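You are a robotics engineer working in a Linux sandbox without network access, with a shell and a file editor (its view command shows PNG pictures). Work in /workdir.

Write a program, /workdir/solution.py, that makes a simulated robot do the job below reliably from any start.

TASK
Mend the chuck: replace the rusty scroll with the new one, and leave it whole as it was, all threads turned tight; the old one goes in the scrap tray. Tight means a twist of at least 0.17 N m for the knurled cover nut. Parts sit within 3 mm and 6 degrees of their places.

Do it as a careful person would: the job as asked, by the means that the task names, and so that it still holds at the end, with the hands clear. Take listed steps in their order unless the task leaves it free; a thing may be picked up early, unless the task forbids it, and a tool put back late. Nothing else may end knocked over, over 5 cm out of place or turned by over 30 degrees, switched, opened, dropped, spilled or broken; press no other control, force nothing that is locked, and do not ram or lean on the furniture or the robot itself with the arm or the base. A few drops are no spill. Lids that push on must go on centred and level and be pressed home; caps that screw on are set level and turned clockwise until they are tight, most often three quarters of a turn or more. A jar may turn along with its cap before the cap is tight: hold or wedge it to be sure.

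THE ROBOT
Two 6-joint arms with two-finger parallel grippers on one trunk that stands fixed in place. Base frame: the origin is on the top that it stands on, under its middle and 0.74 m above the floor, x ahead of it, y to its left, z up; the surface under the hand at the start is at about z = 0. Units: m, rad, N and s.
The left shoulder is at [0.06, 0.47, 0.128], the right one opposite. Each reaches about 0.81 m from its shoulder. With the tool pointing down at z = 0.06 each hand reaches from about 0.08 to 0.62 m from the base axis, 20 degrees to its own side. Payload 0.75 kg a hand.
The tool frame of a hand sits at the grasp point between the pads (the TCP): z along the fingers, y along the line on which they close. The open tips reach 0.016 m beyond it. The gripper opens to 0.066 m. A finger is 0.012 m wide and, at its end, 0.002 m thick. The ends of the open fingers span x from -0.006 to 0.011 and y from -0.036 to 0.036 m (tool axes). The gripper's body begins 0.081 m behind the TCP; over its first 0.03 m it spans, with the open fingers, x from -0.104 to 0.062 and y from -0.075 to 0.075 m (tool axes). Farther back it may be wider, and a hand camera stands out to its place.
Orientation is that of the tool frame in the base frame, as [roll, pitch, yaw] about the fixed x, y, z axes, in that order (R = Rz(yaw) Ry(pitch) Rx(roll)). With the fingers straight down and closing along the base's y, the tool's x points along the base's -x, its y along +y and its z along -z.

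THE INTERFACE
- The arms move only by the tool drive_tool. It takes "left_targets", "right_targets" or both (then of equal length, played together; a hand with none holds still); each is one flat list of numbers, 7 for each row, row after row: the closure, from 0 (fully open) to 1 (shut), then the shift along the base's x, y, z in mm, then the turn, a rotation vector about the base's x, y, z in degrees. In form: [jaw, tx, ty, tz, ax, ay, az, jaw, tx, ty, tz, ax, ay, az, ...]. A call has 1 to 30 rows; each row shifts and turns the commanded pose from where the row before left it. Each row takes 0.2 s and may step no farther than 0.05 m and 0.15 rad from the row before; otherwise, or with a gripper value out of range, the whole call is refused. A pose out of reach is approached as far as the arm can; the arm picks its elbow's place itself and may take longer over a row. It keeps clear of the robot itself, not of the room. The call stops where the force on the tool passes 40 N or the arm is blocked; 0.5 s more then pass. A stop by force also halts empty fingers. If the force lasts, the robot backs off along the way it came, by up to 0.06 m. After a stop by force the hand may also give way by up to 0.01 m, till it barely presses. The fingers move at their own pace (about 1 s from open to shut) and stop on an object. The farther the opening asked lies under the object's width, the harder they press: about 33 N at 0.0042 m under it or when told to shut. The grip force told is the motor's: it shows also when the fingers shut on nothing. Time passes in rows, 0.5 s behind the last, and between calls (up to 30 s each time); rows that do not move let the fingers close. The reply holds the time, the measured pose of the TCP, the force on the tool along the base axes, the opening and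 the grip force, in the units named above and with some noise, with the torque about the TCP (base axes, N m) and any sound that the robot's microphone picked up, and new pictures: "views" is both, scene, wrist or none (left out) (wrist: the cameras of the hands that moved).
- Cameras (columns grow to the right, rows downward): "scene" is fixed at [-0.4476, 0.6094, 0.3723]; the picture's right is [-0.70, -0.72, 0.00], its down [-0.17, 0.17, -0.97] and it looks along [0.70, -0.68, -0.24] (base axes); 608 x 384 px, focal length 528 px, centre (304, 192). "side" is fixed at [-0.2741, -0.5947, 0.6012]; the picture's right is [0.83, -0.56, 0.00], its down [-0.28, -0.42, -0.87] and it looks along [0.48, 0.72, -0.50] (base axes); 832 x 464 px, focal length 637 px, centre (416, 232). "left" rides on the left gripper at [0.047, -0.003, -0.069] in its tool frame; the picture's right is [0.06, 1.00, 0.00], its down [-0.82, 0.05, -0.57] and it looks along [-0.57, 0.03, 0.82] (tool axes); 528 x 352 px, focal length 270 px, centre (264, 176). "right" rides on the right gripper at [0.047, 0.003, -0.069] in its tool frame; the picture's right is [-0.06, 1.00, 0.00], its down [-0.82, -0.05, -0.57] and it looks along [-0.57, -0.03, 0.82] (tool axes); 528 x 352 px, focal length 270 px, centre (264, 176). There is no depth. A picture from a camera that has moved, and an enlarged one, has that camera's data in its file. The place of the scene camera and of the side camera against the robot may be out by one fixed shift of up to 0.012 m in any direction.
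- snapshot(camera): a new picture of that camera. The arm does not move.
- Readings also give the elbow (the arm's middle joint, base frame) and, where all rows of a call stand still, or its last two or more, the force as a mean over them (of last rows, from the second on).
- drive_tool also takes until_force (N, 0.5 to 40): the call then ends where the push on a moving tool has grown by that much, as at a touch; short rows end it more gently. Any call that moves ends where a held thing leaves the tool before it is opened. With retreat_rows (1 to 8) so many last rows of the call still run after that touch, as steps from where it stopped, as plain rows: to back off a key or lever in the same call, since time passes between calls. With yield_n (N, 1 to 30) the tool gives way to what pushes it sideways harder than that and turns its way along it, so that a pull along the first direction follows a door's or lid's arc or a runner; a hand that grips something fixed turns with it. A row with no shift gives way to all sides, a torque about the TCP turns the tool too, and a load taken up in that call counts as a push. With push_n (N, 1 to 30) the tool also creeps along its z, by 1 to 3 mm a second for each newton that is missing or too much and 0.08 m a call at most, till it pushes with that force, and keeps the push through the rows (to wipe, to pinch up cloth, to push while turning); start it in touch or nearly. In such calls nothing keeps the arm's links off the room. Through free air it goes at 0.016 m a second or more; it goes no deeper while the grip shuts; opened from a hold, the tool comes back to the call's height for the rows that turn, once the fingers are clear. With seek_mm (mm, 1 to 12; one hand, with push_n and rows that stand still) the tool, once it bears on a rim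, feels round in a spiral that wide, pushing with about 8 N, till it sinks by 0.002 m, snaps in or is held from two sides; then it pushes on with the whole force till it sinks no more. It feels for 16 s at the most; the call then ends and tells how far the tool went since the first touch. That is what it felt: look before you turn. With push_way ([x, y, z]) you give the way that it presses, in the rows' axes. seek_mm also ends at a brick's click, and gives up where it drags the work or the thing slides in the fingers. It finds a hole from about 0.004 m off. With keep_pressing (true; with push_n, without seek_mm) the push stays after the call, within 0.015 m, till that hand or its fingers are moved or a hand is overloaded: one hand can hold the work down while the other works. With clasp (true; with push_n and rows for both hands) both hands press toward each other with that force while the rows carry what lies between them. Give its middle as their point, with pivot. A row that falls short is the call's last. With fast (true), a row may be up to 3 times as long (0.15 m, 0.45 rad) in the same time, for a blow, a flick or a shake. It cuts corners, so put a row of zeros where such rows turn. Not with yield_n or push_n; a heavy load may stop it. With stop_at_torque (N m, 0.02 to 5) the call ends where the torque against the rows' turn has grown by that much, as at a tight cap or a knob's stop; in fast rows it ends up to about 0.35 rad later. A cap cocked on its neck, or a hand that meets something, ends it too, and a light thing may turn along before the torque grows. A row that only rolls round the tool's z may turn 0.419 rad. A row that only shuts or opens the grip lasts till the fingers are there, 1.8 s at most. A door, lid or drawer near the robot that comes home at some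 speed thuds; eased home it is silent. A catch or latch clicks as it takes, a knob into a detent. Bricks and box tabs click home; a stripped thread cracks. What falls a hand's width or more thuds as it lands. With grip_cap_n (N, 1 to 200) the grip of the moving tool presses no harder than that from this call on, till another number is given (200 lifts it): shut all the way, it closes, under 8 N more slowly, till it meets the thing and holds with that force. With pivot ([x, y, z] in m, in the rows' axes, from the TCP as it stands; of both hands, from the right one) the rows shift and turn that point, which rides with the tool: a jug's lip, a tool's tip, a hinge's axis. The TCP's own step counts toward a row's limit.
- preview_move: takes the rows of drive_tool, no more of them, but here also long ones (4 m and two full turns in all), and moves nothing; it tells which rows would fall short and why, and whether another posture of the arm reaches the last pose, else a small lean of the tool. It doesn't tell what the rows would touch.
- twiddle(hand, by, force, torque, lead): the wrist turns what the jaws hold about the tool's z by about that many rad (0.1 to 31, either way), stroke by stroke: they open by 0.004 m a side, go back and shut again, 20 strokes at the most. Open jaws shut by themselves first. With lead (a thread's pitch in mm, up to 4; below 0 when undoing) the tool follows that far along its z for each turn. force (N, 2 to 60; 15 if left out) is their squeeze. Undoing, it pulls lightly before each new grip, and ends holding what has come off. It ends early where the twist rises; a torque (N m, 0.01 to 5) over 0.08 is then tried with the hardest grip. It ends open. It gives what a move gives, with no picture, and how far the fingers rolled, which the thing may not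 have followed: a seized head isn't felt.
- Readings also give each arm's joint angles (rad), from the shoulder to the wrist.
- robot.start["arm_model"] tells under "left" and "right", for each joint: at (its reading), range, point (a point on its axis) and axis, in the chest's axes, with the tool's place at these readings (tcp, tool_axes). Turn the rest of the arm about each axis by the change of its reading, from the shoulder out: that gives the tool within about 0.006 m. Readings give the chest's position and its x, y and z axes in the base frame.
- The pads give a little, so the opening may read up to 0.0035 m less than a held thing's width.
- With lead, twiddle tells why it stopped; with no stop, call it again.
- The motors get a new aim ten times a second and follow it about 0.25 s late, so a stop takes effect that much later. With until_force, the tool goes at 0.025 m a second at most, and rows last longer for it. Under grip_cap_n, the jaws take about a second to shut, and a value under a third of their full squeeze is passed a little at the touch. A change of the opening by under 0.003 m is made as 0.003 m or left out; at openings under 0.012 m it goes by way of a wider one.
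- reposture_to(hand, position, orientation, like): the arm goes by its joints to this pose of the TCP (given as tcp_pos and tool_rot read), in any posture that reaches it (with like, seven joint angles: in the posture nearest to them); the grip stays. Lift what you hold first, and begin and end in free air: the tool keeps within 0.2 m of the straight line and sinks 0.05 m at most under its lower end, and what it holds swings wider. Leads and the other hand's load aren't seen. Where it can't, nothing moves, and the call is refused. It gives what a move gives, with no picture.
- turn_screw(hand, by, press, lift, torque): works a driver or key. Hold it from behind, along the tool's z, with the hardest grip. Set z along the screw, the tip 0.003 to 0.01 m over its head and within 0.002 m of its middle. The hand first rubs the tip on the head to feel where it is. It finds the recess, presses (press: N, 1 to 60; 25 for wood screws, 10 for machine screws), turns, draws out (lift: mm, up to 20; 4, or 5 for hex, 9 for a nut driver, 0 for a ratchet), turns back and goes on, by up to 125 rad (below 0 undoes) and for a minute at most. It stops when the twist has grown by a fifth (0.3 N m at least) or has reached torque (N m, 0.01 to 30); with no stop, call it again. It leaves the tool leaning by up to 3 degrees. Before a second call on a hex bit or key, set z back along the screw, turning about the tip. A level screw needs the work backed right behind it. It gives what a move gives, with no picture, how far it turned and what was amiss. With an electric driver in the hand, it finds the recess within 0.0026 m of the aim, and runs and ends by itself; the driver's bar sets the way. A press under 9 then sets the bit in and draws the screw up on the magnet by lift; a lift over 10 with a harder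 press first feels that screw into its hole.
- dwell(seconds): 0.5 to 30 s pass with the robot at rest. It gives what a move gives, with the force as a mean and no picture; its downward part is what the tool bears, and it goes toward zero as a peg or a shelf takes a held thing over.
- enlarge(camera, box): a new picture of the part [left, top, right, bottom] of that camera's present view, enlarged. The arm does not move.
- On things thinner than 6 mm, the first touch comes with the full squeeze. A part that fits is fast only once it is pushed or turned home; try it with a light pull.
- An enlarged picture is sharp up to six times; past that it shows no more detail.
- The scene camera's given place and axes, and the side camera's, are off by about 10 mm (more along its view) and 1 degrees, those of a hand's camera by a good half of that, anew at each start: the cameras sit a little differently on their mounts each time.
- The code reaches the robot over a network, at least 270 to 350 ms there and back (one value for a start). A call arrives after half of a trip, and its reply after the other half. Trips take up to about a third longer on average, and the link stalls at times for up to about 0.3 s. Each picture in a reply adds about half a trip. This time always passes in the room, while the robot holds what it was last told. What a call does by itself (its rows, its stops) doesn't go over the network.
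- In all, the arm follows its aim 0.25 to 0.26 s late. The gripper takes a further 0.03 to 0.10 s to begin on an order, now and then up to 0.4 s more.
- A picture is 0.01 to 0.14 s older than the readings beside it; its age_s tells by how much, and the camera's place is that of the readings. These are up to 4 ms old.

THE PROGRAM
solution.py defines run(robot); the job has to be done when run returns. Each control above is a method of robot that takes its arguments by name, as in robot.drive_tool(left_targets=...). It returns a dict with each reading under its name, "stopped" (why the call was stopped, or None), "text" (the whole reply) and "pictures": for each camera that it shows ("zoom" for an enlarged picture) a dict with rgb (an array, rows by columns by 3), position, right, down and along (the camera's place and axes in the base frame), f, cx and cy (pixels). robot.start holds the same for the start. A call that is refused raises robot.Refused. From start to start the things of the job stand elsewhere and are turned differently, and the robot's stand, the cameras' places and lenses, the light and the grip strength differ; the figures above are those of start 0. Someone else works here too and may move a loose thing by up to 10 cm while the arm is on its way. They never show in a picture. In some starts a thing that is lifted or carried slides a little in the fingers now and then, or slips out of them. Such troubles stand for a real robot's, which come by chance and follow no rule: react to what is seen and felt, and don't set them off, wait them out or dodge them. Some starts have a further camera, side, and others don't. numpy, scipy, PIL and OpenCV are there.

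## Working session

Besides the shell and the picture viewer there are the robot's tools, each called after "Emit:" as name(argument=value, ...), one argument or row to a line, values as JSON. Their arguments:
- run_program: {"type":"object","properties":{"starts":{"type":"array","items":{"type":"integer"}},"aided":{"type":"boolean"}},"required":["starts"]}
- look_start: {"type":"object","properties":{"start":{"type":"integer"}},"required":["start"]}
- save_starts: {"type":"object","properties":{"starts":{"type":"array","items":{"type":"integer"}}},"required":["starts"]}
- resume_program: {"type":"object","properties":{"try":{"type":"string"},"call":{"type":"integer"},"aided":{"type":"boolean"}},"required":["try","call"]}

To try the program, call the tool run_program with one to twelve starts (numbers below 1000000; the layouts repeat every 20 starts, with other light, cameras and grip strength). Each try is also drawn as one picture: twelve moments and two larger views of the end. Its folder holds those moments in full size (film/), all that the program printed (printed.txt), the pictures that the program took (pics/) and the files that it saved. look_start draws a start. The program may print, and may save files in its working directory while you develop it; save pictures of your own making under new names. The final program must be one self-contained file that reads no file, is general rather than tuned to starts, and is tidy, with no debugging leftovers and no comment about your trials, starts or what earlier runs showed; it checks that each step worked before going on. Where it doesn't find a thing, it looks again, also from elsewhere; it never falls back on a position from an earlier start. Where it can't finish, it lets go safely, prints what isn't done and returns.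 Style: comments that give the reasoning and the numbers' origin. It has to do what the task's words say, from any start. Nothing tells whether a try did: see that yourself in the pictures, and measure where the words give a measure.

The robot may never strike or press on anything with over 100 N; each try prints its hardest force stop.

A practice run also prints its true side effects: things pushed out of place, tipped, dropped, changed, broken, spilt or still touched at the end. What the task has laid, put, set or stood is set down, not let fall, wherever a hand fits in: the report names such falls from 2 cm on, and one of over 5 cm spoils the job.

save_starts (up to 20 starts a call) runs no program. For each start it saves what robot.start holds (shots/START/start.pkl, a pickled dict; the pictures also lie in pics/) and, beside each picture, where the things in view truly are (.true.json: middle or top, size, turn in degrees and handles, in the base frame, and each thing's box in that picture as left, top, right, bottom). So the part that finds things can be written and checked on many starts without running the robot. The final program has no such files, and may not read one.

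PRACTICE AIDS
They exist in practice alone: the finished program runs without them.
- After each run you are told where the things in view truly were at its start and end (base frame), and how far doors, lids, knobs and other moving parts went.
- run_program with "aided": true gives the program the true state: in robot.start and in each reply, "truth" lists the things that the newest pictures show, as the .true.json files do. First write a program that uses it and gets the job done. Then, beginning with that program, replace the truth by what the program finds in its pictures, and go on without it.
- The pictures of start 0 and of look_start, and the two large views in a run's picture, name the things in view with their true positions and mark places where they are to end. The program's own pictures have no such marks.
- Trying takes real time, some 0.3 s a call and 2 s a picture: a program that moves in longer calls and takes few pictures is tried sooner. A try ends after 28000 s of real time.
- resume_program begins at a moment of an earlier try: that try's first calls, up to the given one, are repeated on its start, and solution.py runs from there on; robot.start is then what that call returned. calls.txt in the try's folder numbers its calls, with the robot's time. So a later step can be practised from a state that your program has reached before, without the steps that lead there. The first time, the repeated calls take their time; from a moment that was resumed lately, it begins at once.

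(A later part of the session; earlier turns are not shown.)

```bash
    def note(self, shot):
        self.bare |= self.flatten(shot, 'wood', 0)[0]

    def disc(self, centre, radius):
        return (self.cells[..., 0] - centre[0]) ** 2 + (self.cells[..., 1] - centre[1]) ** 2 < radius ** 2

    def index(self, points):
        i = ((points[..., :2] - self.CORNER) / self.CELL).round().astype(int)
        i = np.clip(i, 0, np.array(self.bare.shape) - 1)
        return i[..., 0], i[..., 1]

    def blobs(self, shot, colour, height, inner, outer):
        """Places at this height where the colour fills a disc of the inner radius and ends within the outer."""
        mask, seen = (m.astype(np.float32) for m in self.flatten(shot, colour, height))
        n = int(outer / self.CELL) + 4
        r = np.hypot(*np.mgrid[-n:n + 1, -n:n + 1]) * self.CELL

        def share(region):
            kernel = region.astype(np.float32) / region.sum()
            return cv2.filter2D(mask, -1, kernel) / np.maximum(cv2.filter2D(seen, -1, kernel), 0.6)
        score = cv2.GaussianBlur(share(r <= inner) - share((r > outer) & (r <= outer + 0.012)), (0, 0), 1.2)
        peaks = (score == ndimage.maximum_filter(score, n)) & (score > 0.4)
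        return list(self.cells[peaks][np.argsort(-score[peaks])])

    def heights(self, things):
        """The height of each cell, given the known things as (centre, radius, top)."""
        known = np.zeros(self.bare.shape)
        for centre, radius, top in things:
            known = np.maximum(known, self.disc(centre, radius) * top)
        unknown = ndimage.binary_opening(~self.bare & (known == 0) & (self.cells[..., 0] > 0), iterations=2)
        rows = np.arange(len(unknown))[:, None]
        depth = (rows - np.maximum.accumulate(rows * ~unknown, axis=0)) * self.CELL
        guessed = ndimage.maximum_filter1d(np.minimum(1.8 * depth, 0.27), 15, axis=1)
        return np.maximum(known, guessed)


def hand_points(width):
    """Points on the underside of the fingers, the camera and the gripper's body, in the tool frame."""
    y = width / 2
    points = [[x, side * (y + out), z] for side in (1, -1) for x, out, z in (
        (0.004, 0.002, 0.016), (-0.012, 0.008, -0.014), (0.015, 0.015, -0.014), (-0.025, 0.02, -0.045),
        (0.025, 0.036, -0.045))]
    points += [[x, y, -0.055] for x in (0.04, 0.07) for y in (-0.02, 0, 0.02)]
    points += [[x, y, -0.081] for x in np.linspace(-0.104, 0.062, 8) for y in np.linspace(-0.075, 0.075, 7)]
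    return np.array(points)
EOF
cat > src/f_job.py <<'EOF'


LOOKOUTS = [(0.17, -0.2, 90), (0.14, -0.25, 0), (0.22, -0.33, -40), (0.3, -0.42, 110), (0.22, -0.25, 190)]


class Job:
    def __init__(self, robot):
        self.right, self.left = Hand(robot, 'right'), Hand(robot, 'left')
        self.table = Table()
        self.chuck = self.tray = None
        self.parts = []

    def steps(self):
        three = range(3)
        return [('find the chuck and the new scroll', self.survey),
                ('find the scrap tray', self.survey_left),
                *[(f'take off nut {i + 1}', lambda i=i: self.take_off_nut(self.nuts[i])) for i in three],
                ('take off the cover', lambda: self.carry(self.right, self.cover, self.park)),
                *[(f'take out pinion {i + 1}', lambda i=i: self.carry(self.right, self.pinions[i], self.park))
                  for i in three],
                ('put the rusty scroll in the tray', self.scrap),
                ('fit the new scroll', lambda: self.carry(self.right, self.new, self.insert)),
                *[(f'fit pinion {i + 1}', lambda i=i: self.carry(self.right, self.pinions[i], self.insert))
                  for i in three],
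                ('fit the cover', lambda: self.carry(self.right, self.cover, self.insert)),
                *[(f'screw on nut {i + 1}', lambda i=i: self.put_on_nut(self.nuts[i])) for i in three]]

    # Keeping clear

    def heights(self, without=None):
        things = [((0, 0), 0.06, 0.13), ((-0.1, 0), 0.06, 0.4)]
        things += [(hand.shoulder, 0.09, 0.2) for hand in (self.right, self.left)]
        if self.chuck is not None:
            things += [(self.chuck[:3, 3], 0.118, 0.01), (self.chuck[:3, 3], 0.066, STUD_TOP)]
        if self.tray is not None:
            things.append((self.tray, 0.108, 0.032))
        things += [(p.pose[:3, 3], p.kind.radius, p.pose[2, 3] + p.kind.top)
                   for p in self.parts if p.pose is not None and p is not without]
        return self.table.heights(things)

    def intrusion(self, heights, T, points):
        """How far the tool must rise from pose T for these points of it to clear the heights."""
        points = apply(T, points)
        return (heights[self.table.index(points)] - points[:, 2]).max()

    def travel(self, hand, target):
        """Go to the target, or as low over it as is clear. The way is kept low, so that a part that slips
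        out does not fall far, and rises only where something stands."""
        heights = ndimage.maximum_filter(self.heights(hand.load), 7)
        points = hand_points(hand.width)
        if hand.load:
            points = np.vstack([points, apply(hand.held, hand.load.hull())])
        poses = [hand.tool] + [hand.tool_at(q, hand.errors) for q in hand.path_to([target], 0.015)]
        low = min(poses[0][2, 3], target[2, 3])
        for T in poses[1:-1]:
            arm = (T[:3, 3] - hand.shoulder) * [1, 1, 0]
            T[:3, 3] = hand.shoulder + arm * max(1, 0.19 / norm(arm)) + UP * low
        need = np.array([T[2, 3] + max(0, self.intrusion(heights, T, points) + 0.016) for T in poses])
        need[1:-1] = ndimage.maximum_filter1d(need, 3)[1:-1]
        need = np.minimum(np.maximum.accumulate(need), np.maximum.accumulate(need[::-1])[::-1])
        way = []
        for i, T in enumerate(poses):
            for z in (need[i], need[min(i + 1, len(need) - 1)]):
                pose = shifted(T, UP * (max(z, need[i]) - T[2, 3]))
                if not way or norm(gap(way[-1], pose)) > 0.001:
                    way.append(pose)
        way = [T if T[2, 3] < 0.12 or hand.reaches(T) or (leant := hand.within_reach(T, T[:3, 3])) is None else leant
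               for T in way]
        for _ in range(2):
            stopped = hand.move(*way, rest=1)
            if norm(gap(hand.tool, way[-1])[:3]) < 0.02:
                return
            way = way[int(np.argmin([norm(gap(hand.tool, T)) for T in way])):]
            if stopped:
                self.rise(hand, 0.03)
                way = [shifted(T, UP * 0.03) for T in way[:-1]] + way[-1:]
        raise GiveUp(f'the {hand.side} arm is held up on its way')

    def rise(self, hand, by):
        hand.move(shifted(hand.tool, UP * by))

    def go_high(self, hand, x, y, yaw):
        """Go to a place above everything on the table, leaning outward if need be."""
        T = downward([x, y, 0.3], yaw)
        T = hand.within_reach(T, T[:3, 3])
        if T is None:
            return False
        first = shifted(hand.tool, UP * max(0, 0.29 - hand.tool[2, 3]))
        first = hand.within_reach(first, first[:3, 3])
        hand.move(*([] if first is None else [first]), T, step=0.03, rest=2)
        return True

    def withdraw(self, hand):
        x, y, _ = hand.shoulder
        self.go_high(hand, x + 0.2, y * 0.8, 0)

    # Looking

    def survey(self):
        hand = self.right
        self.withdraw(self.left)
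        shots = []
        for x, y, yaw in LOOKOUTS:
            if not self.go_high(hand, x, y, math.radians(yaw)):
                continue
            if len(hand.finger_sightings) < 3:
                hand.set_jaws((0.066, 0.04, 0.02)[len(hand.finger_sightings)])
                hand.sight_fingers()
                hand.set_jaws(0.066)
            shots.append(hand.look())
            self.sight_chuck(hand, shots[-1], closed_chuck())
        if self.chuck is None:
            raise GiveUp('the chuck is not in sight')
        self.chuck[:2, 3] -= hand.errors[12:14]
        hand.errors[12:14] = 0
        shots += self.calibrate(hand, [(0, 0.22, 0), (70, 0.21, 0), (150, 0.21, 0), (90, 0.19, -12), (110, 0.17, 0)])

        def part(name, kind, colour, place, yaw=0.0):
            seat = self.chuck @ upright(place, yaw)
            return Part(name, kind, colour, seat, seat)
        self.nuts = [part('nut', NUT, 'steel', s + UP * 0.092) for s in STUDS]
        self.cover = part('cover', COVER, 'green', UP * 0.088)
        self.pinions = [part('pinion', PINION, 'black', 0.0555 * level(a) + UP * 0.077, a + np.pi) for a in SLOT_ANGLES]
        self.old = part('rusty scroll', SCROLL, 'rust', UP * 0.0555)
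        self.new = Part('new scroll', SCROLL, 'steel', self.old.seat)
        self.parts = [*self.nuts, self.cover, *self.pinions, self.old, self.new]
        for shot in shots:
            shot.T = hand.tool_at(shot.q, hand.errors) @ hand.mount
            self.table.note(shot)
        if not any(self.follow_up(hand, self.new, shot) for shot in shots):
            self.find(hand, self.new)

    def survey_left(self):
        hand = self.left
        self.withdraw(self.right)
        c = self.chuck[:3, 3]
        yaw = hand.outward(c)
        for width in (0.066, 0.04, 0.02):
            hand.set_jaws(width)
            hand.sight_fingers()
        hand.set_jaws(0.066)
        self.go_high(hand, *(c - 0.18 * level(yaw))[:2], yaw)
        self.sight_chuck(hand, hand.look(), closed_chuck())
        yaw = math.degrees(yaw)
        self.calibrate(hand, [(yaw, 0.22, 0), (yaw + 70, 0.21, 0), (yaw - 60, 0.2, 0), (yaw, 0.17, 0)])
        self.find_tray()
        self.withdraw(hand)

    def sight_chuck(self, hand, shot, shape):
        """Look for the chuck in the shot and, if it is there, calibrate the arm by it."""
        if len(hand.sightings) > 1:
            priors = [self.chuck]
        else:
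            yaws = np.radians(np.arange(0, 360, 15)) if self.chuck is None else [heading(self.chuck)]
            priors = [upright(p, yaw) for p in self.table.blobs(shot, 'green', 0.092, *COVER.blob)[:4] for yaw in yaws]
        spread = np.array([0.02] * 3 + [0.08] * 3)
        fits = [Fit([shot], shape, T, spread, COARSE) for T in priors]
        if not fits:
            return False
        fit = best_fit([shot], shape, max(fits, key=lambda f: f.hits).T, spread / 2, COARSE)
        if fit.score < 0.7 or fit.points < 150 or tilt(fit.T) > 0.25 or abs(fit.T[2, 3]) > 0.06:
            return False
        if self.chuck is None:
            self.chuck = upright(fit.T[:3, 3] * [1, 1, 0], heading(fit.T))
        hand.add_sighting(shot, fit, self.chuck)
        return True

    def calibrate(self, hand, views):
        """Sight the chuck from close above it, at these yaws, heights and leans."""
        c, shots = self.chuck[:3, 3], []
        for yaw, z, lean in views:
            yaw = math.radians(yaw)
            T = hand.within_reach(downward(c - 0.03 * level(yaw) + UP * z, yaw, math.radians(lean)), c + UP * 0.09)
            if T is not None:
                hand.move(shifted(T, UP * max(0, hand.tool[2, 3] - T[2, 3]) / 2), T, step=0.03, rest=2)
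                shots.append(hand.look())
                self.sight_chuck(hand, shots[-1], closed_chuck())
        if len(hand.sightings) < 3:
            raise GiveUp(f'the {hand.side} camera does not make out the chuck')
        return shots

    def find_tray(self):
        hand = self.left
        c = self.chuck[:3, 3]
        places = [] if self.tray is None else [(*self.tray[:2], hand.outward(c))]
        places += [(c[0], c[1] + 0.3, -np.pi / 2), (c[0], c[1] + 0.2, 0), (0.3, 0.3, np.pi / 2), (0.3, 0.45, 0)]
        for x, y, yaw in places:
            for _ in range(2):
                if not self.go_high(hand, *(np.array([x, y, 0]) - 0.06 * level(yaw))[:2], yaw):
                    break
                shot = hand.look()
                self.table.note(shot)
                found = self.table.blobs(shot, 'red', 0.024, 0.07, 0.085)
                if not found:
                    break
                if norm(found[0][:2] - (x, y)) < 0.04:
                    self.tray = found[0]
                    return
                x, y = found[0][:2]
        raise GiveUp('the scrap tray is not in sight')

    def find(self, hand, part):
        """Measure where the part is: at its last known place, else near it, else anywhere on the table."""
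        views = []
        if part.pose is not None:
            if self.inspect(hand, part, part.pose):
                return
            p, yaw = part.pose[:3, 3], heading(hand.tool) + np.pi
            views = [(*(p - 0.08 * level(yaw + a))[:2], yaw + a) for a in (0, 2.1, -2.1)]
            part.pose = None
        for x, y, yaw in views + [(x, y, math.radians(yaw)) for x, y, yaw in LOOKOUTS]:
            hand.set_jaws(0.066)
            if self.go_high(hand, x, y, yaw):
                shot = hand.look()
                self.table.note(shot)
                if self.follow_up(hand, part, shot):
                    return
        raise GiveUp(f'the {part.name} is not in sight')

    def follow_up(self, hand, part, shot):
        """Inspect each spot in the shot that has the part's colour and size and is no other known thing."""
        k = part.kind
        heights = self.heights(part)
        for p in self.table.blobs(shot, part.colour, 0.012, *k.blob):
            if heights[self.table.index(p)] > 2 * k.radius or any(
                    other is not part and other.pose is not None and norm(other.pose[:2, 3] - p[:2]) < other.kind.radius
                    for other in self.parts):
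                continue
            yaws = {PINION: np.arange(0, 360, 20), COVER: np.arange(0, 120, 10)}.get(k, [0])
            fits = [Fit([shot], k.outline, part.lying(p, math.radians(a)), [0.006] * 3 + [0.01, 0.01, 0.2], MEDIUM)
                    for a in yaws]
            T = max(fits, key=lambda f: f.hits).T
            if self.inspect(hand, part, part.lying(T[:3, 3], heading(T))):
                return True
        return False

    def inspect(self, hand, part, guess):
        """Hover over the guessed pose and fit the part's outline; on success the part's pose is set."""
        k, before = part.kind, part.pose
        part.pose = guess
        for _ in range(2):
            T = self.grasp(hand, part)
            if T is None:
                break
            hand.set_jaws(k.opening)
            self.travel(hand, shifted(T, UP * 0.045))
            shot = hand.look()
            spread = np.array([0.005, 0.005, 0.003, 0.015, 0.015, 0.1 if k in (PINION, COVER) else 0.001])
            fit = best_fit([shot], k.outline, part.pose, spread, COARSE, tries=8, enough=0.8)
            if fit.score < 0.6 or fit.points < 40:
                break
            moved = norm(gap(part.pose, fit.T)[:3])
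            part.pose = fit.T
            if moved < 0.008:
                return True
        part.pose = before
        return False

    def measure_held(self, hand):
        """Fit the part in the fingers. The pads fix it along y and about x; it may slide otherwise."""
        k = hand.load.kind
        shot = hand.look([132, 88, 396, 264] if k in (NUT, PINION) else None)
        shot.T = hand.mount
        spread = np.array([0.002, 0.0004, 0.003, 0.01, 0.04, 0.08 if k is COVER else 0.005])
        fits = [Fit([shot], k.outline, shifted(hand.held, UP * slide), spread, COARSE) for slide in (0, 0.004, 0.008)]
        fit = max(fits, key=lambda f: f.score + 0.08 * (f is fits[0]))
        if fit.score > 0.45:
            hand.held = fit.T

    # Handling

    def grasp(self, hand, part):
        """The tool's pose for taking the part: within reach, clear of its neighbours, with little turning."""
        k, pose = part.kind, part.pose
        if k is PINION:
            yaws = [0]
        elif k is COVER:
            yaws = sorted(STUD_ANGLES, key=lambda a: abs(wrap(heading(part.seat) + a - hand.outward(part.seat[:3, 3]))))
        else:
            best = hand.outward(part.seat[:3, 3]) - heading(pose)
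            yaws = best + np.radians(sorted(range(-120, 121, 20), key=abs))
        heights = ndimage.maximum_filter(self.heights(part), 3)
        points = hand_points(k.opening)[2:] if pose[2, 3] < 0.04 else None
        choices = []
        for i, yaw in enumerate(yaws):
            T = pose @ part.grasp(yaw)
            T = hand.within_reach(T, T[:3, 3], 0.35)
            if T is None:
                continue
            above = hand.within_reach(shifted(T, UP * 0.06), T[:3, 3] + UP * 0.06, 0.35)
            if above is not None:
                T = rigid(above[:3, :3], T[:3, 3])
            blocked = 0 if points is None else max(0, self.intrusion(heights, T, points[points[:, 2] < 0]))
            choices.append((blocked, i, T))
            if blocked == 0:
                break
        return min(choices)[2] if choices else None

    def carry(self, hand, part, deliver):
        """Pick the part up and deliver it; where it slips out or does not go home, find it and begin again."""
        for _ in range(8):
            try:
                if hand.load is None:
                    self.pick(hand, part)
                if deliver(hand, part):
                    return
            except Slipped:
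                self.after_slip(hand, part)
        raise GiveUp(f'the {part.name} would not go to its place')

    def after_slip(self, hand, part):
        print(f'The {part.name} slipped out.')
        if hand.load:
            T = hand.tool @ hand.held
            over = norm(T[:2, 3] - part.seat[:2, 3]) < 0.01
            part.pose = part.seat.copy() if over else part.lying(T[:3, 3], heading(T))
        hand.set_jaws(part.kind.opening)
        self.rise(hand, 0.03)

    def pick(self, hand, part):
        if part.pose is part.seat:
            hand.set_jaws(part.kind.opening)
            self.travel(hand, shifted(self.grasp(hand, part), UP * 0.04))
            if hand is self.left:
                self.sight_chuck(hand, hand.look(), open_chuck)
        else:
            self.find(hand, part)
        if not hand.descend(self.grasp(hand, part)):
            raise Slipped
        hand.set_jaws(0)
        if not hand.holds(part):
            raise Slipped
        self.take_up(hand, part)
        if not self.lift(hand):
            raise Slipped

    def take_up(self, hand, part):
        hand.load, hand.held = part, inv(hand.tool) @ part.pose
        hand.held[1, 3] = 0

    def lift(self, hand):
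        """Draw the part straight up till it is free; False if it is stuck."""
        part, T = hand.load, hand.tool
        seated = norm(part.pose[:3, 3] - part.seat[:3, 3]) < 0.01
        height = 0.022 + part.kind.clear * seated
        for z in [*np.arange(0.004, height - 0.003, 0.007), height]:
            if hand.move(shifted(T, UP * z)) or hand.force[2] < -26:
                hand.touch(shifted(T, -UP * 0.004))
                hand.load = None
                return False
        self.measure_held(hand)
        return True

    def release(self, hand):
        part = hand.load
        part.pose = hand.tool @ hand.held
        hand.set_jaws(part.kind.opening)
        self.rise(hand, 0.035)

    def set_down(self, hand, rest):
        """Lower the part to this pose and let go; False if it met something too early."""
        self.travel(hand, shifted(rest @ inv(hand.held), UP * 0.025))
        self.measure_held(hand)
        T = rest @ inv(hand.held)
        if hand.descend(shifted(T, UP * 0.008)):
            hand.touch(shifted(T, -UP * 0.009))
            if hand.tool[2, 3] < T[2, 3] + 0.006:
                self.release(hand)
                return True
        self.rise(hand, 0.03)
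        return False

    def free_spot(self, hand, part):
        """The nearest pose on bare table with room for the part and for the hand that takes it up again."""
        k, table, now = part.kind, self.table, hand.tool @ hand.held
        heights = self.heights(part)
        bare = ndimage.binary_closing(table.bare, iterations=2) & (heights < 0.02) & ~table.disc(self.chuck[:3, 3], 0.11)
        for other in self.parts:
            if other is not part and other.pose is not None:
                bare &= ~table.disc(other.pose[:3, 3], other.kind.radius)
        room = ndimage.distance_transform_edt(bare) * table.CELL
        arm = table.cells - hand.shoulder
        good = (room > k.radius + 0.028) & (norm(arm, axis=2) > 0.21) & (norm(arm, axis=2) < 0.52)
        good &= (table.cells[..., 0] > 0.03) & (arm[..., 0] > -arm[..., 1] * 2)
        spots = table.cells[::2, ::2][good[::2, ::2]]
        heights = ndimage.maximum_filter(heights, 7)
        points = hand_points(k.opening)
        points = points[points[:, 2] < -0.02]
        for p in spots[np.argsort(norm(spots - now[:3, 3], axis=1))]:
            for a in sorted(range(-90, 91, 30), key=abs):
                rest = part.lying(p, heading(now) + math.radians(a))
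                T = rest @ inv(hand.held)
                if self.intrusion(heights, T, points) < -0.005 and hand.reaches(T):
                    return rest
        raise GiveUp(f'there is no room to put the {part.name} down')

    def park(self, hand, part):
        rest = self.free_spot(hand, part)
        if not self.set_down(hand, rest):
            self.table.bare &= ~self.table.disc(rest[:3, 3], part.kind.radius + 0.02)
            return False
        part.pose = part.lying(part.pose[:3, 3], heading(part.pose))
        return True

    def scrap(self):
        self.withdraw(self.right)
        self.find_tray()
        self.carry(self.left, self.old, self.put_in_tray)
        self.withdraw(self.left)

    def put_in_tray(self, hand, part):
        return self.set_down(hand, upright(self.tray + UP * 0.004, heading(hand.tool @ hand.held)))

    def home(self, hand):
        """The tool's pose that puts the held part on its seat."""
        part = hand.load
        seat = part.seat
        if part.kind in (SCROLL, NUT):
            wish = hand.outward(seat[:3, 3]) + (START_ROLL if part.kind is NUT else 0)
            seat = upright(seat[:3, 3], wish - heading(hand.tool) - np.pi + heading(hand.tool @ hand.held))
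        elif part.kind is COVER:
            turns = [seat @ upright([0, 0, 0], a) for a in SLOT_ANGLES]
            seat = next((T for T in turns if hand.reaches(T @ inv(hand.held))), seat)
        return seat @ inv(hand.held)

    def enter(self, hand, part):
        """Put the held part into its seat (a nut: on its thread) and keep hold; False if it stays high."""
        k = part.kind
        stop = UP * (THREAD if k is NUT else 0)
        self.travel(hand, shifted(self.home(hand), stop + UP * (k.clear + 0.02)))
        self.measure_held(hand)
        T = shifted(self.home(hand), stop)
        above = shifted(T, UP * (k.clear + 0.004))
        if hand.descend(above):
            hand.settle(above, 0.0005)
            hand.touch(shifted(T, -UP * 0.006))
            if hand.tool[2, 3] > T[2, 3] + 0.002 and k is not PINION:
                hand.drive([np.zeros(6)] * 10, push_n=6 if k is NUT else 10, seek_mm=3 if k is NUT else 4)
                hand.touch(shifted(T, -UP * 0.006), 3)
            self.measure_held(hand)
            miss = (hand.tool @ hand.held)[:3, 3] - part.seat[:3, 3] - stop
            if norm(miss[:2]) < 0.003 and miss[2] < 0.0022:
                return True
        part.pose = part.seat.copy()
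        hand.move(shifted(T, UP * (k.clear + 0.012)), step=0.005)
        return False

    def insert(self, hand, part):
        if not self.enter(hand, part):
            return False
        self.release(hand)
        return True

    # Nuts

    def regrip(self, nut, height, roll):
        """Let go of the nut, turn the wrist to this angle above it and grip it again; height is over its seat."""
        hand = self.right

        def pose(above):
            return downward(nut.seat[:3, 3] + UP * (height + NUT.grip[2] + above), heading(hand.tool) + np.pi)
        hand.set_jaws(NUT.opening)
        for _ in range(3):
            hand.move(pose(0.003), pose(0.026))
            hand.roll(roll - hand.q[5])
            if hand.descend(pose(0)):
                hand.set_jaws(0)
                if hand.holds(nut):
                    return
                hand.set_jaws(NUT.opening)
        raise GiveUp('a nut is not on its stud where it should be')

    def stroke(self, nut, turned, angle, **options):
        """Grip the nut, which stands so many rad off its seat, and turn it; tells the new angle and if it stopped."""
        hand = self.right
        self.regrip(nut, min(turned * PITCH, THREAD), -math.copysign(START_ROLL, angle))
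        before = hand.q[5]
        stopped = hand.roll(angle, **options)
        return turned - (hand.q[5] - before), stopped

    def take_off_nut(self, nut):
        hand = self.right
        hand.set_jaws(NUT.opening)
        self.travel(hand, shifted(self.grasp(hand, nut), UP * 0.035))
        turned, tight = 0.0, True
        for _ in range(16):
            if tight:
                turned, tight = self.stroke(nut, turned, -0.5, step=0.1)[0], False
                continue
            turned, tight = self.stroke(nut, turned, -2 * START_ROLL, stop_at_torque=0.15)
            if tight:
                turned = 0.0
            elif turned * PITCH > THREAD + 0.0001:
                nut.pose = shifted(nut.seat, UP * THREAD)
                self.take_up(hand, nut)
                try:
                    if not self.lift(hand):
                        continue
                except Slipped:
                    self.after_slip(hand, nut)
                return self.carry(hand, nut, self.park)
        raise GiveUp('a nut does not come off')

    def put_on_nut(self, nut):
        hand = self.right
        self.carry(hand, nut, self.enter)
        hand.load, nut.pose = None, nut.seat
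        before = hand.q[5]
        hand.roll(START_ROLL - before, stop_at_torque=0.12)
        turned, firm = THREAD / PITCH - (hand.q[5] - before), 0
        stopped = False
        for _ in range(16):
            if stopped:
                turned, stopped = self.stroke(nut, turned, 0.5, step=0.06, stop_at_torque=0.22)
                firm = firm + 1 if stopped else 0
            else:
                step = 0.38 if turned > 2 * START_ROLL + 1 else 0.13
                turned, stopped = self.stroke(nut, turned, 2 * START_ROLL, step=step, stop_at_torque=0.12)
            turned = max(turned, 0)
            if firm == 2:
                hand.set_jaws(NUT.opening)
                self.rise(hand, 0.035)
                return
        raise GiveUp('a nut does not come tight')


START_ROLL = 2.8
THREAD = 0.006
PITCH = 0.001 / (2 * np.pi)


def run(robot):
    job = Job(robot)
    steps = job.steps()
    try:
        while steps:
            steps[0][1]()
            steps.pop(0)
    except GiveUp as reason:
        print(f'Stopped, as {reason}. Not done:', '; '.join(name for name, _ in steps))
    job.withdraw(job.right)
EOF
sed -i 's/^@dataclasses.dataclass/@dataclasses.dataclass(eq=False)/' src/c_shapes.py
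cat > src/dbg.py <<'EOF'


import pickle,builtins,os,traceback,time
np.set_printoptions(precision=4,suppress=True,linewidth=220)
DATA=[]; CALLS=[]; rad=math.radians; STATE={'t':0,'truth':[],'depth':0}
def draw(v,shape,T,im=None,k=1,col=(0,255,0)):
    if im is None:
        im=cv2.resize(v.rgb[...,::-1],None,fx=k,fy=k,interpolation=cv2.INTER_CUBIC)
    P,n,off,ok=measure(v,shape,T,2.5)
    for u,g in zip(v.project(P),ok&(abs(off)<0.8)):
        cv2.circle(im,tuple(((u+.5)*k-.5).round().astype(int).tolist()),0 if k<2 else 1,col if g else (0,0,255),-1)
    return im
def load(d):
    pic=dict(d['pic'])
    if 'png' in pic: pic['rgb']=cv2.imdecode(pic['png'],1)
    v=Shot(pic,d['T']); v.hidden=np.unpackbits(d['hidden'])[:v.h*v.w].reshape(v.h,v.w)
    v.q=d['q']; return v
def mm(x): return np.r_[np.array(x[:3])*1000,np.degrees(x[3:])].round(1)
def P3(T): return None if T is None else '[%.1f %.1f %.1f y%.0f t%.1f]'%(*T[:3,3]*1000,np.degrees(heading(T)),np.degrees(tilt(T)))
class Counted:
    def __init__(s,robot,n=0): s.r=robot; s.n=n; s.start=robot.start; s.Refused=robot.Refused
    def __getattr__(s,name):
        f=getattr(s.r,name)
        def g(**kw):
            s.n+=1; r=f(**kw); CALLS.append((name,kw,{k:v for k,v in r.items() if k not in('pictures','text','truth')}))
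            STATE['t']=r.get('t',STATE['t']); STATE['n']=s.n
            if r.get('pictures'): STATE['truth']=r.get('truth',[])
            if r.get('heard'): log('HEARD',r['heard'])
            st=r.get('stopped')
            if st and not any(w in st for w in ('sank','grown','touch','torque')): log('STOP',st[:110])
            return r
        return g
class _P(pickle.Pickler):
    def persistent_id(s,o):
        if isinstance(o,Counted): return 'robot'
        if isinstance(o,Kind): return 'cls:'+[k for k,v in globals().items() if v is o and k.isupper()][0]
        if isinstance(o,type) and globals().get(o.__name__) is o and o.__module__==Counted.__module__: return 'cls:'+o.__name__
        if isinstance(o,dict) and 'pictures' in o and o.get('pictures'): return 'none'
def restore(robot,path):
    class U(pickle.Unpickler):
        def persistent_load(s,k): return robot if k=='robot' else {} if k=='none' else globals()[k[4:]]
    return U(open('/workdir/runs/'+path,'rb')).load()
_log=None
def log(*a):
    if _log: builtins.print('%5.0f #%d'%(STATE['t'],STATE.get('n',0)),' '*STATE['depth'],*a,file=_log,flush=True)
def print(*a): log(*a); builtins.print(*a)
def truth_of(name,T):
    t=[t for t in STATE['truth'] if name in t['name'] and 'centre' in t]
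    if not t or T is None: return ''
    t=min(t,key=lambda t:norm(np.array(t['centre'])-T[:3,3])); return 'true %s y%.0f t%.0f'%((np.array(t['centre'])*1000).round().astype(int),t['yaw'],t['tilt'])
def hook(cls,name,after):
    f=getattr(cls,name)
    def g(*a,**k):
        STATE['depth']+=1
        try: r=f(*a,**k)
        finally: STATE['depth']-=1
        m=after(r,*a,**k)
        if m: log(name,m)
        return r
    setattr(cls,name,g)
FITS=[]
def _looked(v,h,box=None):
    DATA.append(dict(tag=traceback.extract_stack()[-3].name,t=STATE['t'],side=h.side,pic=dict(png=cv2.imencode('.png',v.rgb)[1],f=v.f,cx=v.centre[0]+.5,cy=v.centre[1]+.5),T=v.T,hidden=np.packbits(v.hidden),q=v.q,tool=h.tool,width=h.width,truth=STATE['truth'],mount=h.mount,held=h.held,load=h.load and h.load.name)); FITS.clear()
def _fitted(r,f,*a,**k): FITS.append(f); del FITS[:-40]
def _best(): 
    if not FITS: return 'nofit'
    f=max(FITS,key=lambda f:f.score); return 'pic%d s%.2f/%d'%(len(DATA)-1,f.score,f.points)
def _pose(part,T):
    if T is not None and DATA: DATA[-1].update(part=part.name,fit=T)
    return P3(T)+' '+truth_of(part.name,T) if T is not None else ''
def install():
    hook(Hand,'look',_looked); hook(Fit,'__init__',_fitted)
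    hook(Hand,'sight_fingers',lambda r,h:'%s n%d %s'%(h.side,len(h.finger_sightings),_best()))
    hook(Hand,'add_sighting',lambda r,h,v,f,C:'%s pic%d s%.2f/%d was %s'%(h.side,len(DATA)-1,f.score,f.points,mm(gap(C,f.T))))
    hook(Job,'sight_chuck',lambda r,j,*a:None if r else 'FAIL '+_best())
    hook(Job,'inspect',lambda r,j,h,p,g:'%s %s %s %s d%s'%(p.name,'ok' if r else 'FAIL',_best(),_pose(p,p.pose if r else g),mm(gap(g,p.pose))[:3] if r else ''))
    hook(Job,'measure_held',lambda r,j,h:'%s rel %s %.1f %s'%(_best(),(h.held[:3,3]*1000).round(1),np.degrees(math.asin(h.held[0,2])),_pose(h.load,h.tool@h.held)))
    hook(Job,'find_tray',lambda r,j:'%s %s'%(j.tray,truth_of('scrap tray',upright(j.tray))))
    hook(Job,'free_spot',lambda r,j,h,p:P3(r))
    hook(Job,'lift',lambda r,j,h:None if r else 'STUCK')
    hook(Job,'set_down',lambda r,j,h,T:None if r else 'FAIL')
    hook(Job,'enter',lambda r,j,h,p:'ok' if r else 'FAIL')
    hook(Job,'stroke',lambda r,j,n,t,a,**k:'%.1f->%.2f %s Tz %.2f e%s F%s'%(a,r[0],'STOP' if r[1] else '',j.right.torque[2],((j.right.tool[:3,3]-n.seat[:3,3])*1000).round(1),j.right.force.round()) if r[1] or abs(a)<1 or VERBOSE else None)
    hook(Hand,'touch',lambda r,h,T,*a:'%s e%s Fz %.1f'%(r,mm(gap(T,h.tool))[:3],h.force[2]))
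    hook(Hand,'descend',lambda r,h,T:None if r else 'FAIL e%s F%s'%(mm(gap(T,h.tool)),h.force))
VERBOSE=False; RESUME=None; LAST=99
def finish(job):
    pickle.dump((DATA,dict(calls=CALLS,bare=job.table.bare,heights=job.heights())),open('data.pkl','wb'))
def run(robot):
    global _log
    _log=open('log.txt','w'); install(); robot=Counted(robot); first=0; t0=time.time()
    if RESUME: robot.n,first,job=restore(robot,RESUME)
    else: job=Job(robot)
    try:
        for i,(name,step) in enumerate(job.steps()):
            if i<first or i>LAST: continue
            _P(open(f'cp_{i}.pkl','wb')).dump((robot.n,i,job)); log('==',i,name,'cp call',robot.n)
            step()
            if i<2: h=(job.right,job.left)[i]; log('errors',np.degrees(h.errors[:6]).round(1),mm(h.errors[6:12]),(h.errors[12:]*1000).round(1),P3(job.chuck))
        job.withdraw(job.right); print('DONE %.0fs real'%(time.time()-t0))
    except GiveUp as e: print('GIVEUP in',i,name,':',e)
    except Exception: print('CRASH in',i,name,traceback.format_exc()[-700:])
    finish(job)
EOF
cat > mk.sh <<'EOF'
#!/bin/bash
# usage: mk.sh ["python line" ...]   (debug build)
cd /workdir; cat src/[a-f]_*.py src/dbg.py > solution.py; for l in "$@"; do if [ -f "$l" ]; then cat "$l"; else echo "$l"; fi >> solution.py; done; python3 -m py_compile solution.py
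EOF
cat > w/lib.py <<'EOF'
import sys,glob; sys.path.insert(0,'/workdir/w')
from mont import mont
for f in sorted(glob.glob('/workdir/src/[a-f]_*.py'))+['/workdir/src/dbg.py']: exec(compile(open(f).read(),f,'exec'))
def data(run): return pickle.load(open(f'/workdir/runs/{run}/data.pkl','rb'))
KINDS={'nut':NUT,'cover':COVER,'pinion':PINION,'new scroll':SCROLL,'rusty scroll':SCROLL}
EOF
cat > w/v.py <<'EOF'
exec(open('/workdir/w/lib.py').read())
import re
D,kw=data(sys.argv[1]); ims=[]
for i,d in enumerate(D):
    if re.fullmatch(sys.argv[2],d['tag']) or str(i) in sys.argv[2].split(','):
        v=load(d); im=draw(v,KINDS[d['part']].outline,d['fit']) if 'fit' in d and 'part' in d else np.ascontiguousarray(v.rgb[...,::-1])
        im=cv2.resize(im,(528,352),interpolation=cv2.INTER_AREA); cv2.putText(im,'%d %s %.0f'%(i,d['tag'],d.get('t',0)),(3,16),0,0.6,(0,255,255),2); ims.append(im)
mont(ims,'/workdir/w/a.png',int(sys.argv[3]),float(sys.argv[4]))
EOF
./mk.sh VERBOSE=True
```

```text
(no output)
```

Emit:
run_program(
  starts=[1],
  aided=true,
)

```text
start 1: the program ran to its end; ended at 2064 s after 1250 calls; force stops 3, the hardest at 40 N; side effects: none; picture: runs/027_start1/film.png
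truly, at the start (base frame, m): new scroll middle [0.202, -0.231, 0.016], turned -36.0 degrees; green back cover middle [0.17, 0.0, 0.1], turned -90.0 degrees; bevel pinion middle [0.226, 0.0, 0.077], turned 89.0 degrees; bevel pinion middle [0.142, 0.049, 0.077], turned -150.0 degrees; bevel pinion middle [0.142, -0.049, 0.077], turned 151.0 degrees; knurled cover nut middle [0.198, -0.048, 0.1], turned -90.0 degrees; knurled cover nut middle [0.198, 0.048, 0.1], turned -90.0 degrees; knurled cover nut middle [0.114, 0.0, 0.1], turned -90.0 degrees; scrap top [0.2, 0.28, 0.004], turned -90.0 degrees; leaflet middle [0.476, 0.022, 0.133], turned -77.0 degrees; scrap tray middle [0.2, 0.28, 0.016], turned -90.0 degrees
truly, at the end (base frame, m): new scroll middle [0.17, 0.0, 0.071], turned -36.0 degrees; green back cover middle [0.17, -0.001, 0.1], turned -90.0 degrees; bevel pinion middle [0.224, -0.001, 0.077], turned 90.0 degrees; bevel pinion middle [0.142, 0.047, 0.077], turned 30.0 degrees; bevel pinion middle [0.143, -0.049, 0.077], turned -30.0 degrees; knurled cover nut middle [0.198, -0.048, 0.1], turned -99.0 degrees; knurled cover nut middle [0.198, 0.048, 0.1], turned 150.0 degrees; knurled cover nut middle [0.114, 0.0, 0.1], turned -12.0 degrees; rusty scroll middle [0.198, 0.279, 0.02], turned -90.0 degrees; scrap top [0.2, 0.28, 0.004], turned -90.0 degrees; scrap tray middle [0.2, 0.28, 0.016], turned -90.0 degrees; lid middle [0.55, -0.56, 0.153], turned -90.0 degrees; penetrating oil can middle [0.55, -0.56, 0.081], turned -90.0 degrees
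The pinion slipped out.
The pinion slipped out.
The pinion slipped out.
DONE 1616s real
```

```bash
cd /workdir; grep -v "stroke" runs/027_start1/log.txt | cut -c1-170 | head -150
```

```text
    0 #0  == 0 find the chuck and the new scroll cp call 0
   10 #4  sight_fingers right n1 pic-1 s0.96/148
   12 #6   add_sighting right pic0 s0.91/255 was [ 0.   0.   3.3  0.9  1.9 -0. ]
   21 #9  sight_fingers right n2 pic0 s1.00/144
   23 #11  sight_chuck FAIL pic1 s0.89/90
   29 #14  sight_fingers right n3 pic1 s0.95/148
   32 #16  sight_chuck FAIL nofit
   38 #18  sight_chuck FAIL nofit
   44 #20   add_sighting right pic4 s0.85/163 was [-0.8  5.3  1.8  2.6 -0.1 -0.2]
   54 #23   add_sighting right pic5 s0.86/230 was [-3.  -3.4 -2.8 -0.7 -0.4  0.2]
   58 #25   add_sighting right pic6 s0.94/225 was [ 0.3 -0.6 -0.1 -0.3 -0.2 -0.2]
   63 #27   add_sighting right pic7 s0.93/236 was [ 0.2 -1.5 -0.6 -0.3 -0.1 -0.2]
   68 #29   add_sighting right pic8 s0.92/219 was [-0.5 -0.2 -0.5 -0.1  0.  -0.1]
   70 #31   add_sighting right pic9 s0.90/201 was [ 0.1  1.  -0.2 -0.1 -0.  -0. ]
   78 #34  inspect new scroll ok pic10 s0.80/173 [203.2 -223.3 1.0 y0 t0.5] true [ 202 -231   16] y-36 t0 d[-0.1  1.   1. ]
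   78 #34  errors [ 1.1  0.8 -0.8 -2.4  0.7  0.5] [ 6.9 -6.3 -6.7 -0.   0.1 -0.1] [1.1 6.6 2.3] [168.2 6.7 0.0 y1 t0.0]
   78 #34  == 1 find the scrap tray cp call 34
   84 #37  sight_fingers left n1 pic10 s1.00/148
   86 #39  sight_fingers left n2 pic10 s1.00/148
   88 #41  sight_fingers left n3 pic10 s1.00/148
   95 #44   add_sighting left pic11 s0.87/256 was [  4.4  -9.1 -10.7   0.2  -0.1  -1.1]
   99 #46   add_sighting left pic12 s0.91/209 was [-1.3  3.6  7.5  0.7 -0.7  0.3]
  104 #48   add_sighting left pic13 s0.87/218 was [-1.5  2.9 -0.5  0.6  0.2  0.2]
  110 #50   add_sighting left pic14 s0.86/221 was [ 2.1 -0.6  0.4  0.3 -0.4  0.1]
  114 #52   add_sighting left pic15 s0.89/191 was [ 1.2 -1.9  0.5  0.1 -0.1  0.1]
  128 #58  find_tray [0.2   0.288 0.   ] true [200 280  16] y-90 t0
  131 #59  errors [-0.3  0.3 -2.2  0.5  1.3  0.7] [  2.5  -3.9 -10.2   0.5   0.   -0.4] [-4.   9.3 -3.9] [168.2 6.7 0.0 y1 t0.0]
  131 #59  == 2 take off nut 1 cp call 59
  292 #153   measure_held pic19 s0.39/76 rel [ 0.5  0.  17.3] -0.7 [195.6 54.8 122.0 y0 t0.1] true [198  48 130] y19 t1
  292 #153  free_spot [320.0 -24.0 0.0 y30 t0.0]
  304 #156   measure_held pic20 s0.50/76 rel [ 0.7 -0.  17.4] 0.6 [319.3 -21.0 27.6 y30 t0.6] true [321 -29  36] y49 t0
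  311 #161    STOP stopped in row 7 (right hand): the force on the tool changed by as much as was asked; the commanded pose now l
  311 #161   touch True e[ 0.6 -0.9  8.9] Fz -0.8
  314 #163  == 3 take off nut 2 cp call 163
  482 #265   measure_held pic21 s0.60/78 rel [ 0.  -0.  19.2] -0.6 [113.0 7.0 123.0 y0 t0.7] true [115   1 132] y21 t0
  482 #265  free_spot [104.0 -136.0 0.0 y90 t0.0]
  493 #268   measure_held pic22 s0.60/77 rel [ 0.3 -0.1 18.9] -0.7 [101.7 -133.1 35.7 y91 t1.1] true [ 103 -141   43] y111 t1
  501 #274    STOP stopped in row 7 (right hand): the force on the tool changed by as much as was asked; the commanded pose now l
  501 #274   touch True e[-1.2  0.2  9.7] Fz -0.2
  504 #276  == 4 take off nut 3 cp call 276
  659 #370   measure_held pic23 s0.49/76 rel [ 0.9  0.1 17.8] -1.1 [195.8 -41.2 122.9 y1 t0.6] true [197 -49 131] y21 t1
  659 #370  free_spot [240.0 -128.0 0.0 y61 t0.0]
  671 #373   measure_held pic24 s0.51/75 rel [ 0.8  0.  17.6] -0.9 [242.7 -124.1 30.7 y61 t0.3] true [ 243 -132   38] y81 t0
  679 #379    STOP stopped in row 7 (right hand): the force on the tool changed by as much as was asked; the commanded pose now l
  679 #379   touch True e[0.  0.2 9.1] Fz 0.0
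  682 #381  == 5 take off the cover cp call 381
  707 #399   measure_held pic25 s0.94/154 rel [ 1.8 -0.  22.3] 0.2 [168.7 5.9 123.6 y1 t0.3] true [170  -1 136] y-90 t0
  707 #399  free_spot [336.0 -168.0 0.0 y31 t0.0]
  713 #401   measure_held pic26 s0.88/154 rel [ 1.8 -0.  22.3] 0.2 [335.2 -168.2 33.1 y31 t1.2] true [ 335 -176   45] y-60 t1
  725 #410    STOP stopped in row 8 (right hand): the force on the tool changed by as much as was asked; the commanded pose now l
  725 #410   touch True e[-0.2  1.   9.3] Fz -3.0
  728 #412  == 6 take out pinion 1 cp call 412
  752 #431   measure_held pic27 s0.53/58 rel [-16.    0.1   9.3] -0.2 [223.7 7.8 121.0 y-179 t0.7] true [226   1 123] y87 t90
  752 #431  free_spot [32.0 -152.0 9.0 y-179 t3.0]
  758 #433   measure_held pic28 s0.72/58 rel [-15.2   0.2   7.8] -0.8 [32.8 -149.5 49.4 y-179 t2.4] true [  35 -156   48] y118 t92
  770 #443    STOP stopped in row 6 (right hand): the force on the tool changed by as much as was asked; the commanded pose now l
  770 #443   touch True e[ 0.4 -1.  11.9] Fz -1.5
  773 #445  == 7 take out pinion 2 cp call 445
  806 #466   measure_held pic29 s0.63/57 rel [-14.3   0.2   8.4] 0.7 [139.0 54.1 120.0 y-59 t1.0] true [141  49 121] y-156 t90
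  806 #466  free_spot [96.0 -208.0 9.0 y-59 t3.0]
  812 #468   measure_held pic30 s0.71/55 rel [-14.    0.2   7.9] -0.3 [98.4 -203.3 44.8 y-59 t1.4] true [  98 -210   43] y-51 t91
  820 #474    STOP stopped in row 5 (right hand): the force on the tool changed by as much as was asked; the commanded pose now l
  820 #474   touch True e[-0.1 -1.2 11.8] Fz -2.7
  823 #476  == 8 take out pinion 3 cp call 476
  848 #496   measure_held pic31 s0.74/58 rel [-16.3  -0.2   8.6] 0.8 [140.5 -39.1 119.9 y60 t0.6] true [141 -47 121] y147 t90
  848 #496  free_spot [296.0 -280.0 9.0 y60 t3.0]
  855 #498   measure_held pic32 s0.68/56 rel [-16.3  -0.3   8.5] 0.5 [295.8 -275.2 41.6 y61 t3.8] true [ 294 -284   42] y82 t94
  864 #505    STOP stopped in row 5 (right hand): the force on the tool changed by as much as was asked; the commanded pose now l
  864 #505   touch True e[-0.2  0.6 10.5] Fz 2.6
  867 #507  == 9 put the rusty scroll in the tray cp call 507
  888 #516  find_tray [0.2   0.284 0.   ] true [200 280  16] y-90 t0
  898 #520   add_sighting left pic37 s0.77/189 was [ 0.9 -0.4 -0.7 -0.2 -0.1  0.1]
  918 #538   measure_held pic38 s0.75/134 rel [ 2.8 -0.1 30.5] -0.4 [171.1 6.7 109.2 y1 t0.6] true [173   0 125] y-90 t0
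  925 #540   measure_held pic39 s0.71/134 rel [ 2.9 -0.1 30.3] -0.5 [198.9 279.6 63.3 y0 t2.0] true [198 275  76] y-90 t3
  934 #547    STOP stopped in row 6 (left hand): the force on the tool changed by as much as was asked; the commanded pose now li
  934 #547   touch True e[-0.3 -1.1 10.9] Fz -0.5
  943 #550  == 10 fit the new scroll cp call 550
  952 #554  inspect new scroll ok pic40 s0.81/174 [203.2 -223.5 0.9 y0 t0.1] true [ 202 -231   16] y-36 t0 d[-0.  -0.2 -0.1]
  969 #569   measure_held pic41 s0.67/150 rel [ 2.4 -0.  32. ] -0.3 [203.7 -223.1 23.4 y-0 t0.2] true [ 203 -231   38] y-36 t0
  975 #571   measure_held pic42 s0.70/149 rel [ 2.5  0.1 31.9] -0.2 [169.9 4.2 113.2 y-0 t0.6] true [172  -3 129] y-36 t0
  984 #579   descend FAIL e[-0.5 -3.9 -3.5 -1.   0.3 -0.1] F[  0.2  -1.1 -10.2]
  985 #580  enter FAIL
  987 #582   measure_held pic43 s0.70/149 rel [ 2.6  0.2 31.8] -0.3 [168.2 4.9 115.4 y-0 t0.7] true [169  -2 131] y-36 t1
  999 #592    STOP stopped in row 3 (right hand): the force on the tool changed by as much as was asked; the commanded pose now l
  999 #592   touch True e[-0.5 -0.1 40.3] Fz -4.3
 1020 #594    STOP stopped in row 3 (right hand): the force on the tool changed by as much as was asked; the commanded pose now l
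 1020 #594   touch True e[0.  0.4 4.5] Fz 4.4
 1020 #595   measure_held pic44 s0.64/145 rel [ 3.1  0.3 31.1] -1.3 [168.1 7.0 54.7 y-0 t0.7] true [170   0  71] y-36 t0
 1020 #595  enter ok
 1024 #597  == 11 fit pinion 1 cp call 597
 1030 #600  inspect pinion ok pic45 s0.73/90 [31.9 -154.7 8.6 y-179 t3.0] true [  34 -161    9] y101 t93 d[-0.4 -1.7 -0.4]
 1043 #612   measure_held pic46 s0.59/56 rel [-16.6  -0.6   9.3] -0.5 [31.4 -156.3 32.4 y-179 t2.4] true [  33 -163   32] y100 t93
 1050 #614   measure_held pic47 s0.70/54 rel [-15.8  -0.5   7.9] -2.7 [224.7 6.6 127.4 y-180 t2.2] true [226   0 126] y90 t90
 1070 #629    STOP stopped in row 17 (right hand): the force on the tool changed by as much as was asked; the commanded pose now 
 1070 #629   touch True e[-0.4 -0.7  7.2] Fz -3.1
 1070 #630   measure_held pic48 s0.57/54 rel [-16.7  -0.5   9.8] -2.7 [222.3 6.4 76.3 y-179 t0.1] true [224  -1  77] y100 t93
 1070 #630  enter ok
 1074 #632  == 12 fit pinion 2 cp call 632
 1085 #636  inspect pinion ok pic49 s0.94/90 [93.6 -211.8 8.7 y-60 t3.1] true [  93 -218    9] y20 t93 d[-2.3 -2.5 -0.3]
 1096 #646  STOP stopped in row 1 (right hand): the force on the tool passed its limit at 40 N (the readings are from after the
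 1096 #646  The pinion slipped out.
 1101 #651  inspect pinion ok pic50 s0.84/90 [91.4 -212.5 8.7 y-60 t3.1] true [  91 -219    9] y18 t93 d[-2.2 -0.7  0.1]
 1112 #661  STOP stopped in row 1 (right hand): the force on the tool passed its limit at 40 N (the readings are from after the
 1112 #661  The pinion slipped out.
 1118 #666  inspect pinion ok pic51 s0.87/90 [91.1 -212.7 8.8 y-60 t3.1] true [  91 -219    9] y19 t93 d[-0.2 -0.2  0. ]
 1131 #678   measure_held pic52 s0.80/54 rel [-14.3   0.    8.5] -1.1 [89.0 -211.0 33.1 y-59 t1.5] true [  90 -218   31] y20 t93
 1138 #680   measure_held pic53 s0.69/55 rel [-14.   -0.    7.8] -2.1 [140.8 54.1 127.0 y-59 t0.6] true [143  47 126] y24 t92
 1154 #694    STOP stopped in row 3 (right hand): the force on the tool changed by as much as was asked; the commanded pose now l
 1154 #694   touch True e[ 0.8  0.3 32.2] Fz -3.3
 1154 #695   measure_held pic54 s0.71/55 rel [-14.    0.    8.1] -2.2 [140.8 54.7 102.9 y-59 t0.3] true [143  48 103] y23 t92
 1156 #696  enter FAIL
 1157 #698   measure_held pic55 s0.65/55 rel [-13.9  -0.    7.7] -2.1 [140.3 56.0 131.6 y-59 t0.7] true [143  49 131] y24 t91
 1165 #704    STOP stopped in row 3 (right hand): the force on the tool changed by as much as was asked; the commanded pose now l
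 1165 #704   touch True e[-0.2 -0.9 31.4] Fz -3.1
 1165 #705   measure_held pic56 s0.71/55 rel [-14.  -0.   8.] -2.2 [139.8 53.5 102.3 y-59 t0.4] true [142  47 102] y21 t92
 1167 #706  enter FAIL
 1168 #708   measure_held pic57 s0.75/55 rel [-14.1  -0.1   8.1] -1.8 [140.0 53.9 130.3 y-59 t0.3] true [142  48 131] y22 t92
 1185 #723    STOP stopped in row 4 (right hand): the force on the tool changed by as much as was asked; the commanded pose now l
 1185 #723   touch True e[ 1.4  0.9 25.9] Fz 1.7
 1185 #724   measure_held pic58 s0.67/54 rel [-14.1  -0.    8.2] -1.5 [141.5 55.4 96.7 y-59 t0.4] true [144  49  96] y24 t92
 1187 #725  enter FAIL
 1188 #727   measure_held pic59 s0.67/55 rel [-14.   -0.1   7.9] -2.0 [139.5 56.6 133.1 y-59 t1.4] true [142  50 132] y28 t91
 1208 #742    STOP stopped in row 15 (right hand): the force on the tool changed by as much as was asked; the commanded pose now 
 1208 #742   touch True e[-0.1 -1.   6.7] Fz -3.5
 1208 #743   measure_held pic60 s0.59/54 rel [-14.1  -0.1   8.1] -1.6 [139.8 53.4 77.5 y-59 t0.1] true [142  47  77] y24 t92
 1208 #743  enter ok
 1212 #745  == 13 fit pinion 3 cp call 745
 1221 #749  inspect pinion ok pic61 s0.97/91 [292.4 -278.4 8.4 y61 t2.9] true [ 291 -287    9] y-21 t93 d[-3.3  0.9 -0.6]
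 1232 #759  STOP stopped in row 1 (right hand): the force on the tool passed its limit at 40 N (the readings are from after the
 1232 #759  The pinion slipped out.
 1238 #764  inspect pinion ok pic62 s0.98/91 [288.9 -275.2 8.0 y61 t2.7] true [ 287 -284    9] y-19 t93 d[-3.5  3.2 -0.3]
 1251 #776   measure_held pic63 s0.64/56 rel [-15.1  -0.2   9.8] -2.3 [288.4 -275.7 32.0 y60 t0.6] true [ 287 -284   31] y-22 t93
 1258 #778   measure_held pic64 s0.69/52 rel [-14.1  -0.4   8. ] -2.9 [140.6 -42.2 130.7 y60 t0.6] true [142 -49 129] y-23 t92
 1275 #790    STOP stopped in row 17 (right hand): the force on the tool changed by as much as was asked; the commanded pose now 
 1275 #790   touch True e[ 0.2 -0.2  7.9] Fz -0.3
 1275 #791   measure_held pic65 s0.62/55 rel [-14.1  -0.3   7.9] -2.8 [141.1 -41.9 79.1 y61 t0.7] true [143 -49  77] y-19 t93
 1275 #791  enter ok
 1278 #793  == 14 fit the cover cp call 793
 1285 #796  inspect cover ok pic66 s0.94/178 [335.6 -167.3 0.4 y31 t0.1] true [ 335 -175   12] y-60 t0 d[-0.2 -0.4  0.4]
 1301 #811   measure_held pic67 s0.92/154 rel [ 1.7 -0.1 22. ] 0.2 [332.2 -166.8 21.9 y32 t0.4] true [ 332 -174   34] y-59 t0
 1308 #813   measure_held pic68 s0.87/155 rel [ 1.6 -0.1 22. ] 0.2 [171.6 7.0 122.9 y1 t1.4] true [173   0 135] y-90 t1
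 1320 #822    STOP stopped in row 6 (right hand): the force on the tool changed by as much as was asked; the commanded pose now l
 1320 #822   touch True e[-0.6 -0.4 17.1] Fz -3.7
 1340 #824    STOP stopped in row 3 (right hand): the force on the tool changed by as much as was asked; the commanded pose now l
 1340 #824   touch True e[-0.2 -0.2  5.6] Fz 3.4
 1340 #825   measure_held pic69 s0.84/155 rel [ 1.9 -0.2 21.7] -0.9 [168.0 6.7 87.9 y2 t0.1] true [170   0 100] y-90 t0
 1340 #825  enter ok
 1343 #827  == 15 screw on nut 1 cp call 827
 1349 #830  inspect nut ok pic70 s0.92/104 [320.2 -25.3 -2.9 y30 t0.1] true [322 -33   8] y49 t0 d[-0.5 -0.4 -2.9]
 1362 #842   measure_held pic71 s0.57/75 rel [ 2.5  0.1 16.6] 1.3 [322.1 -23.4 24.2 y30 t1.9] true [323 -31  32] y49 t1
```

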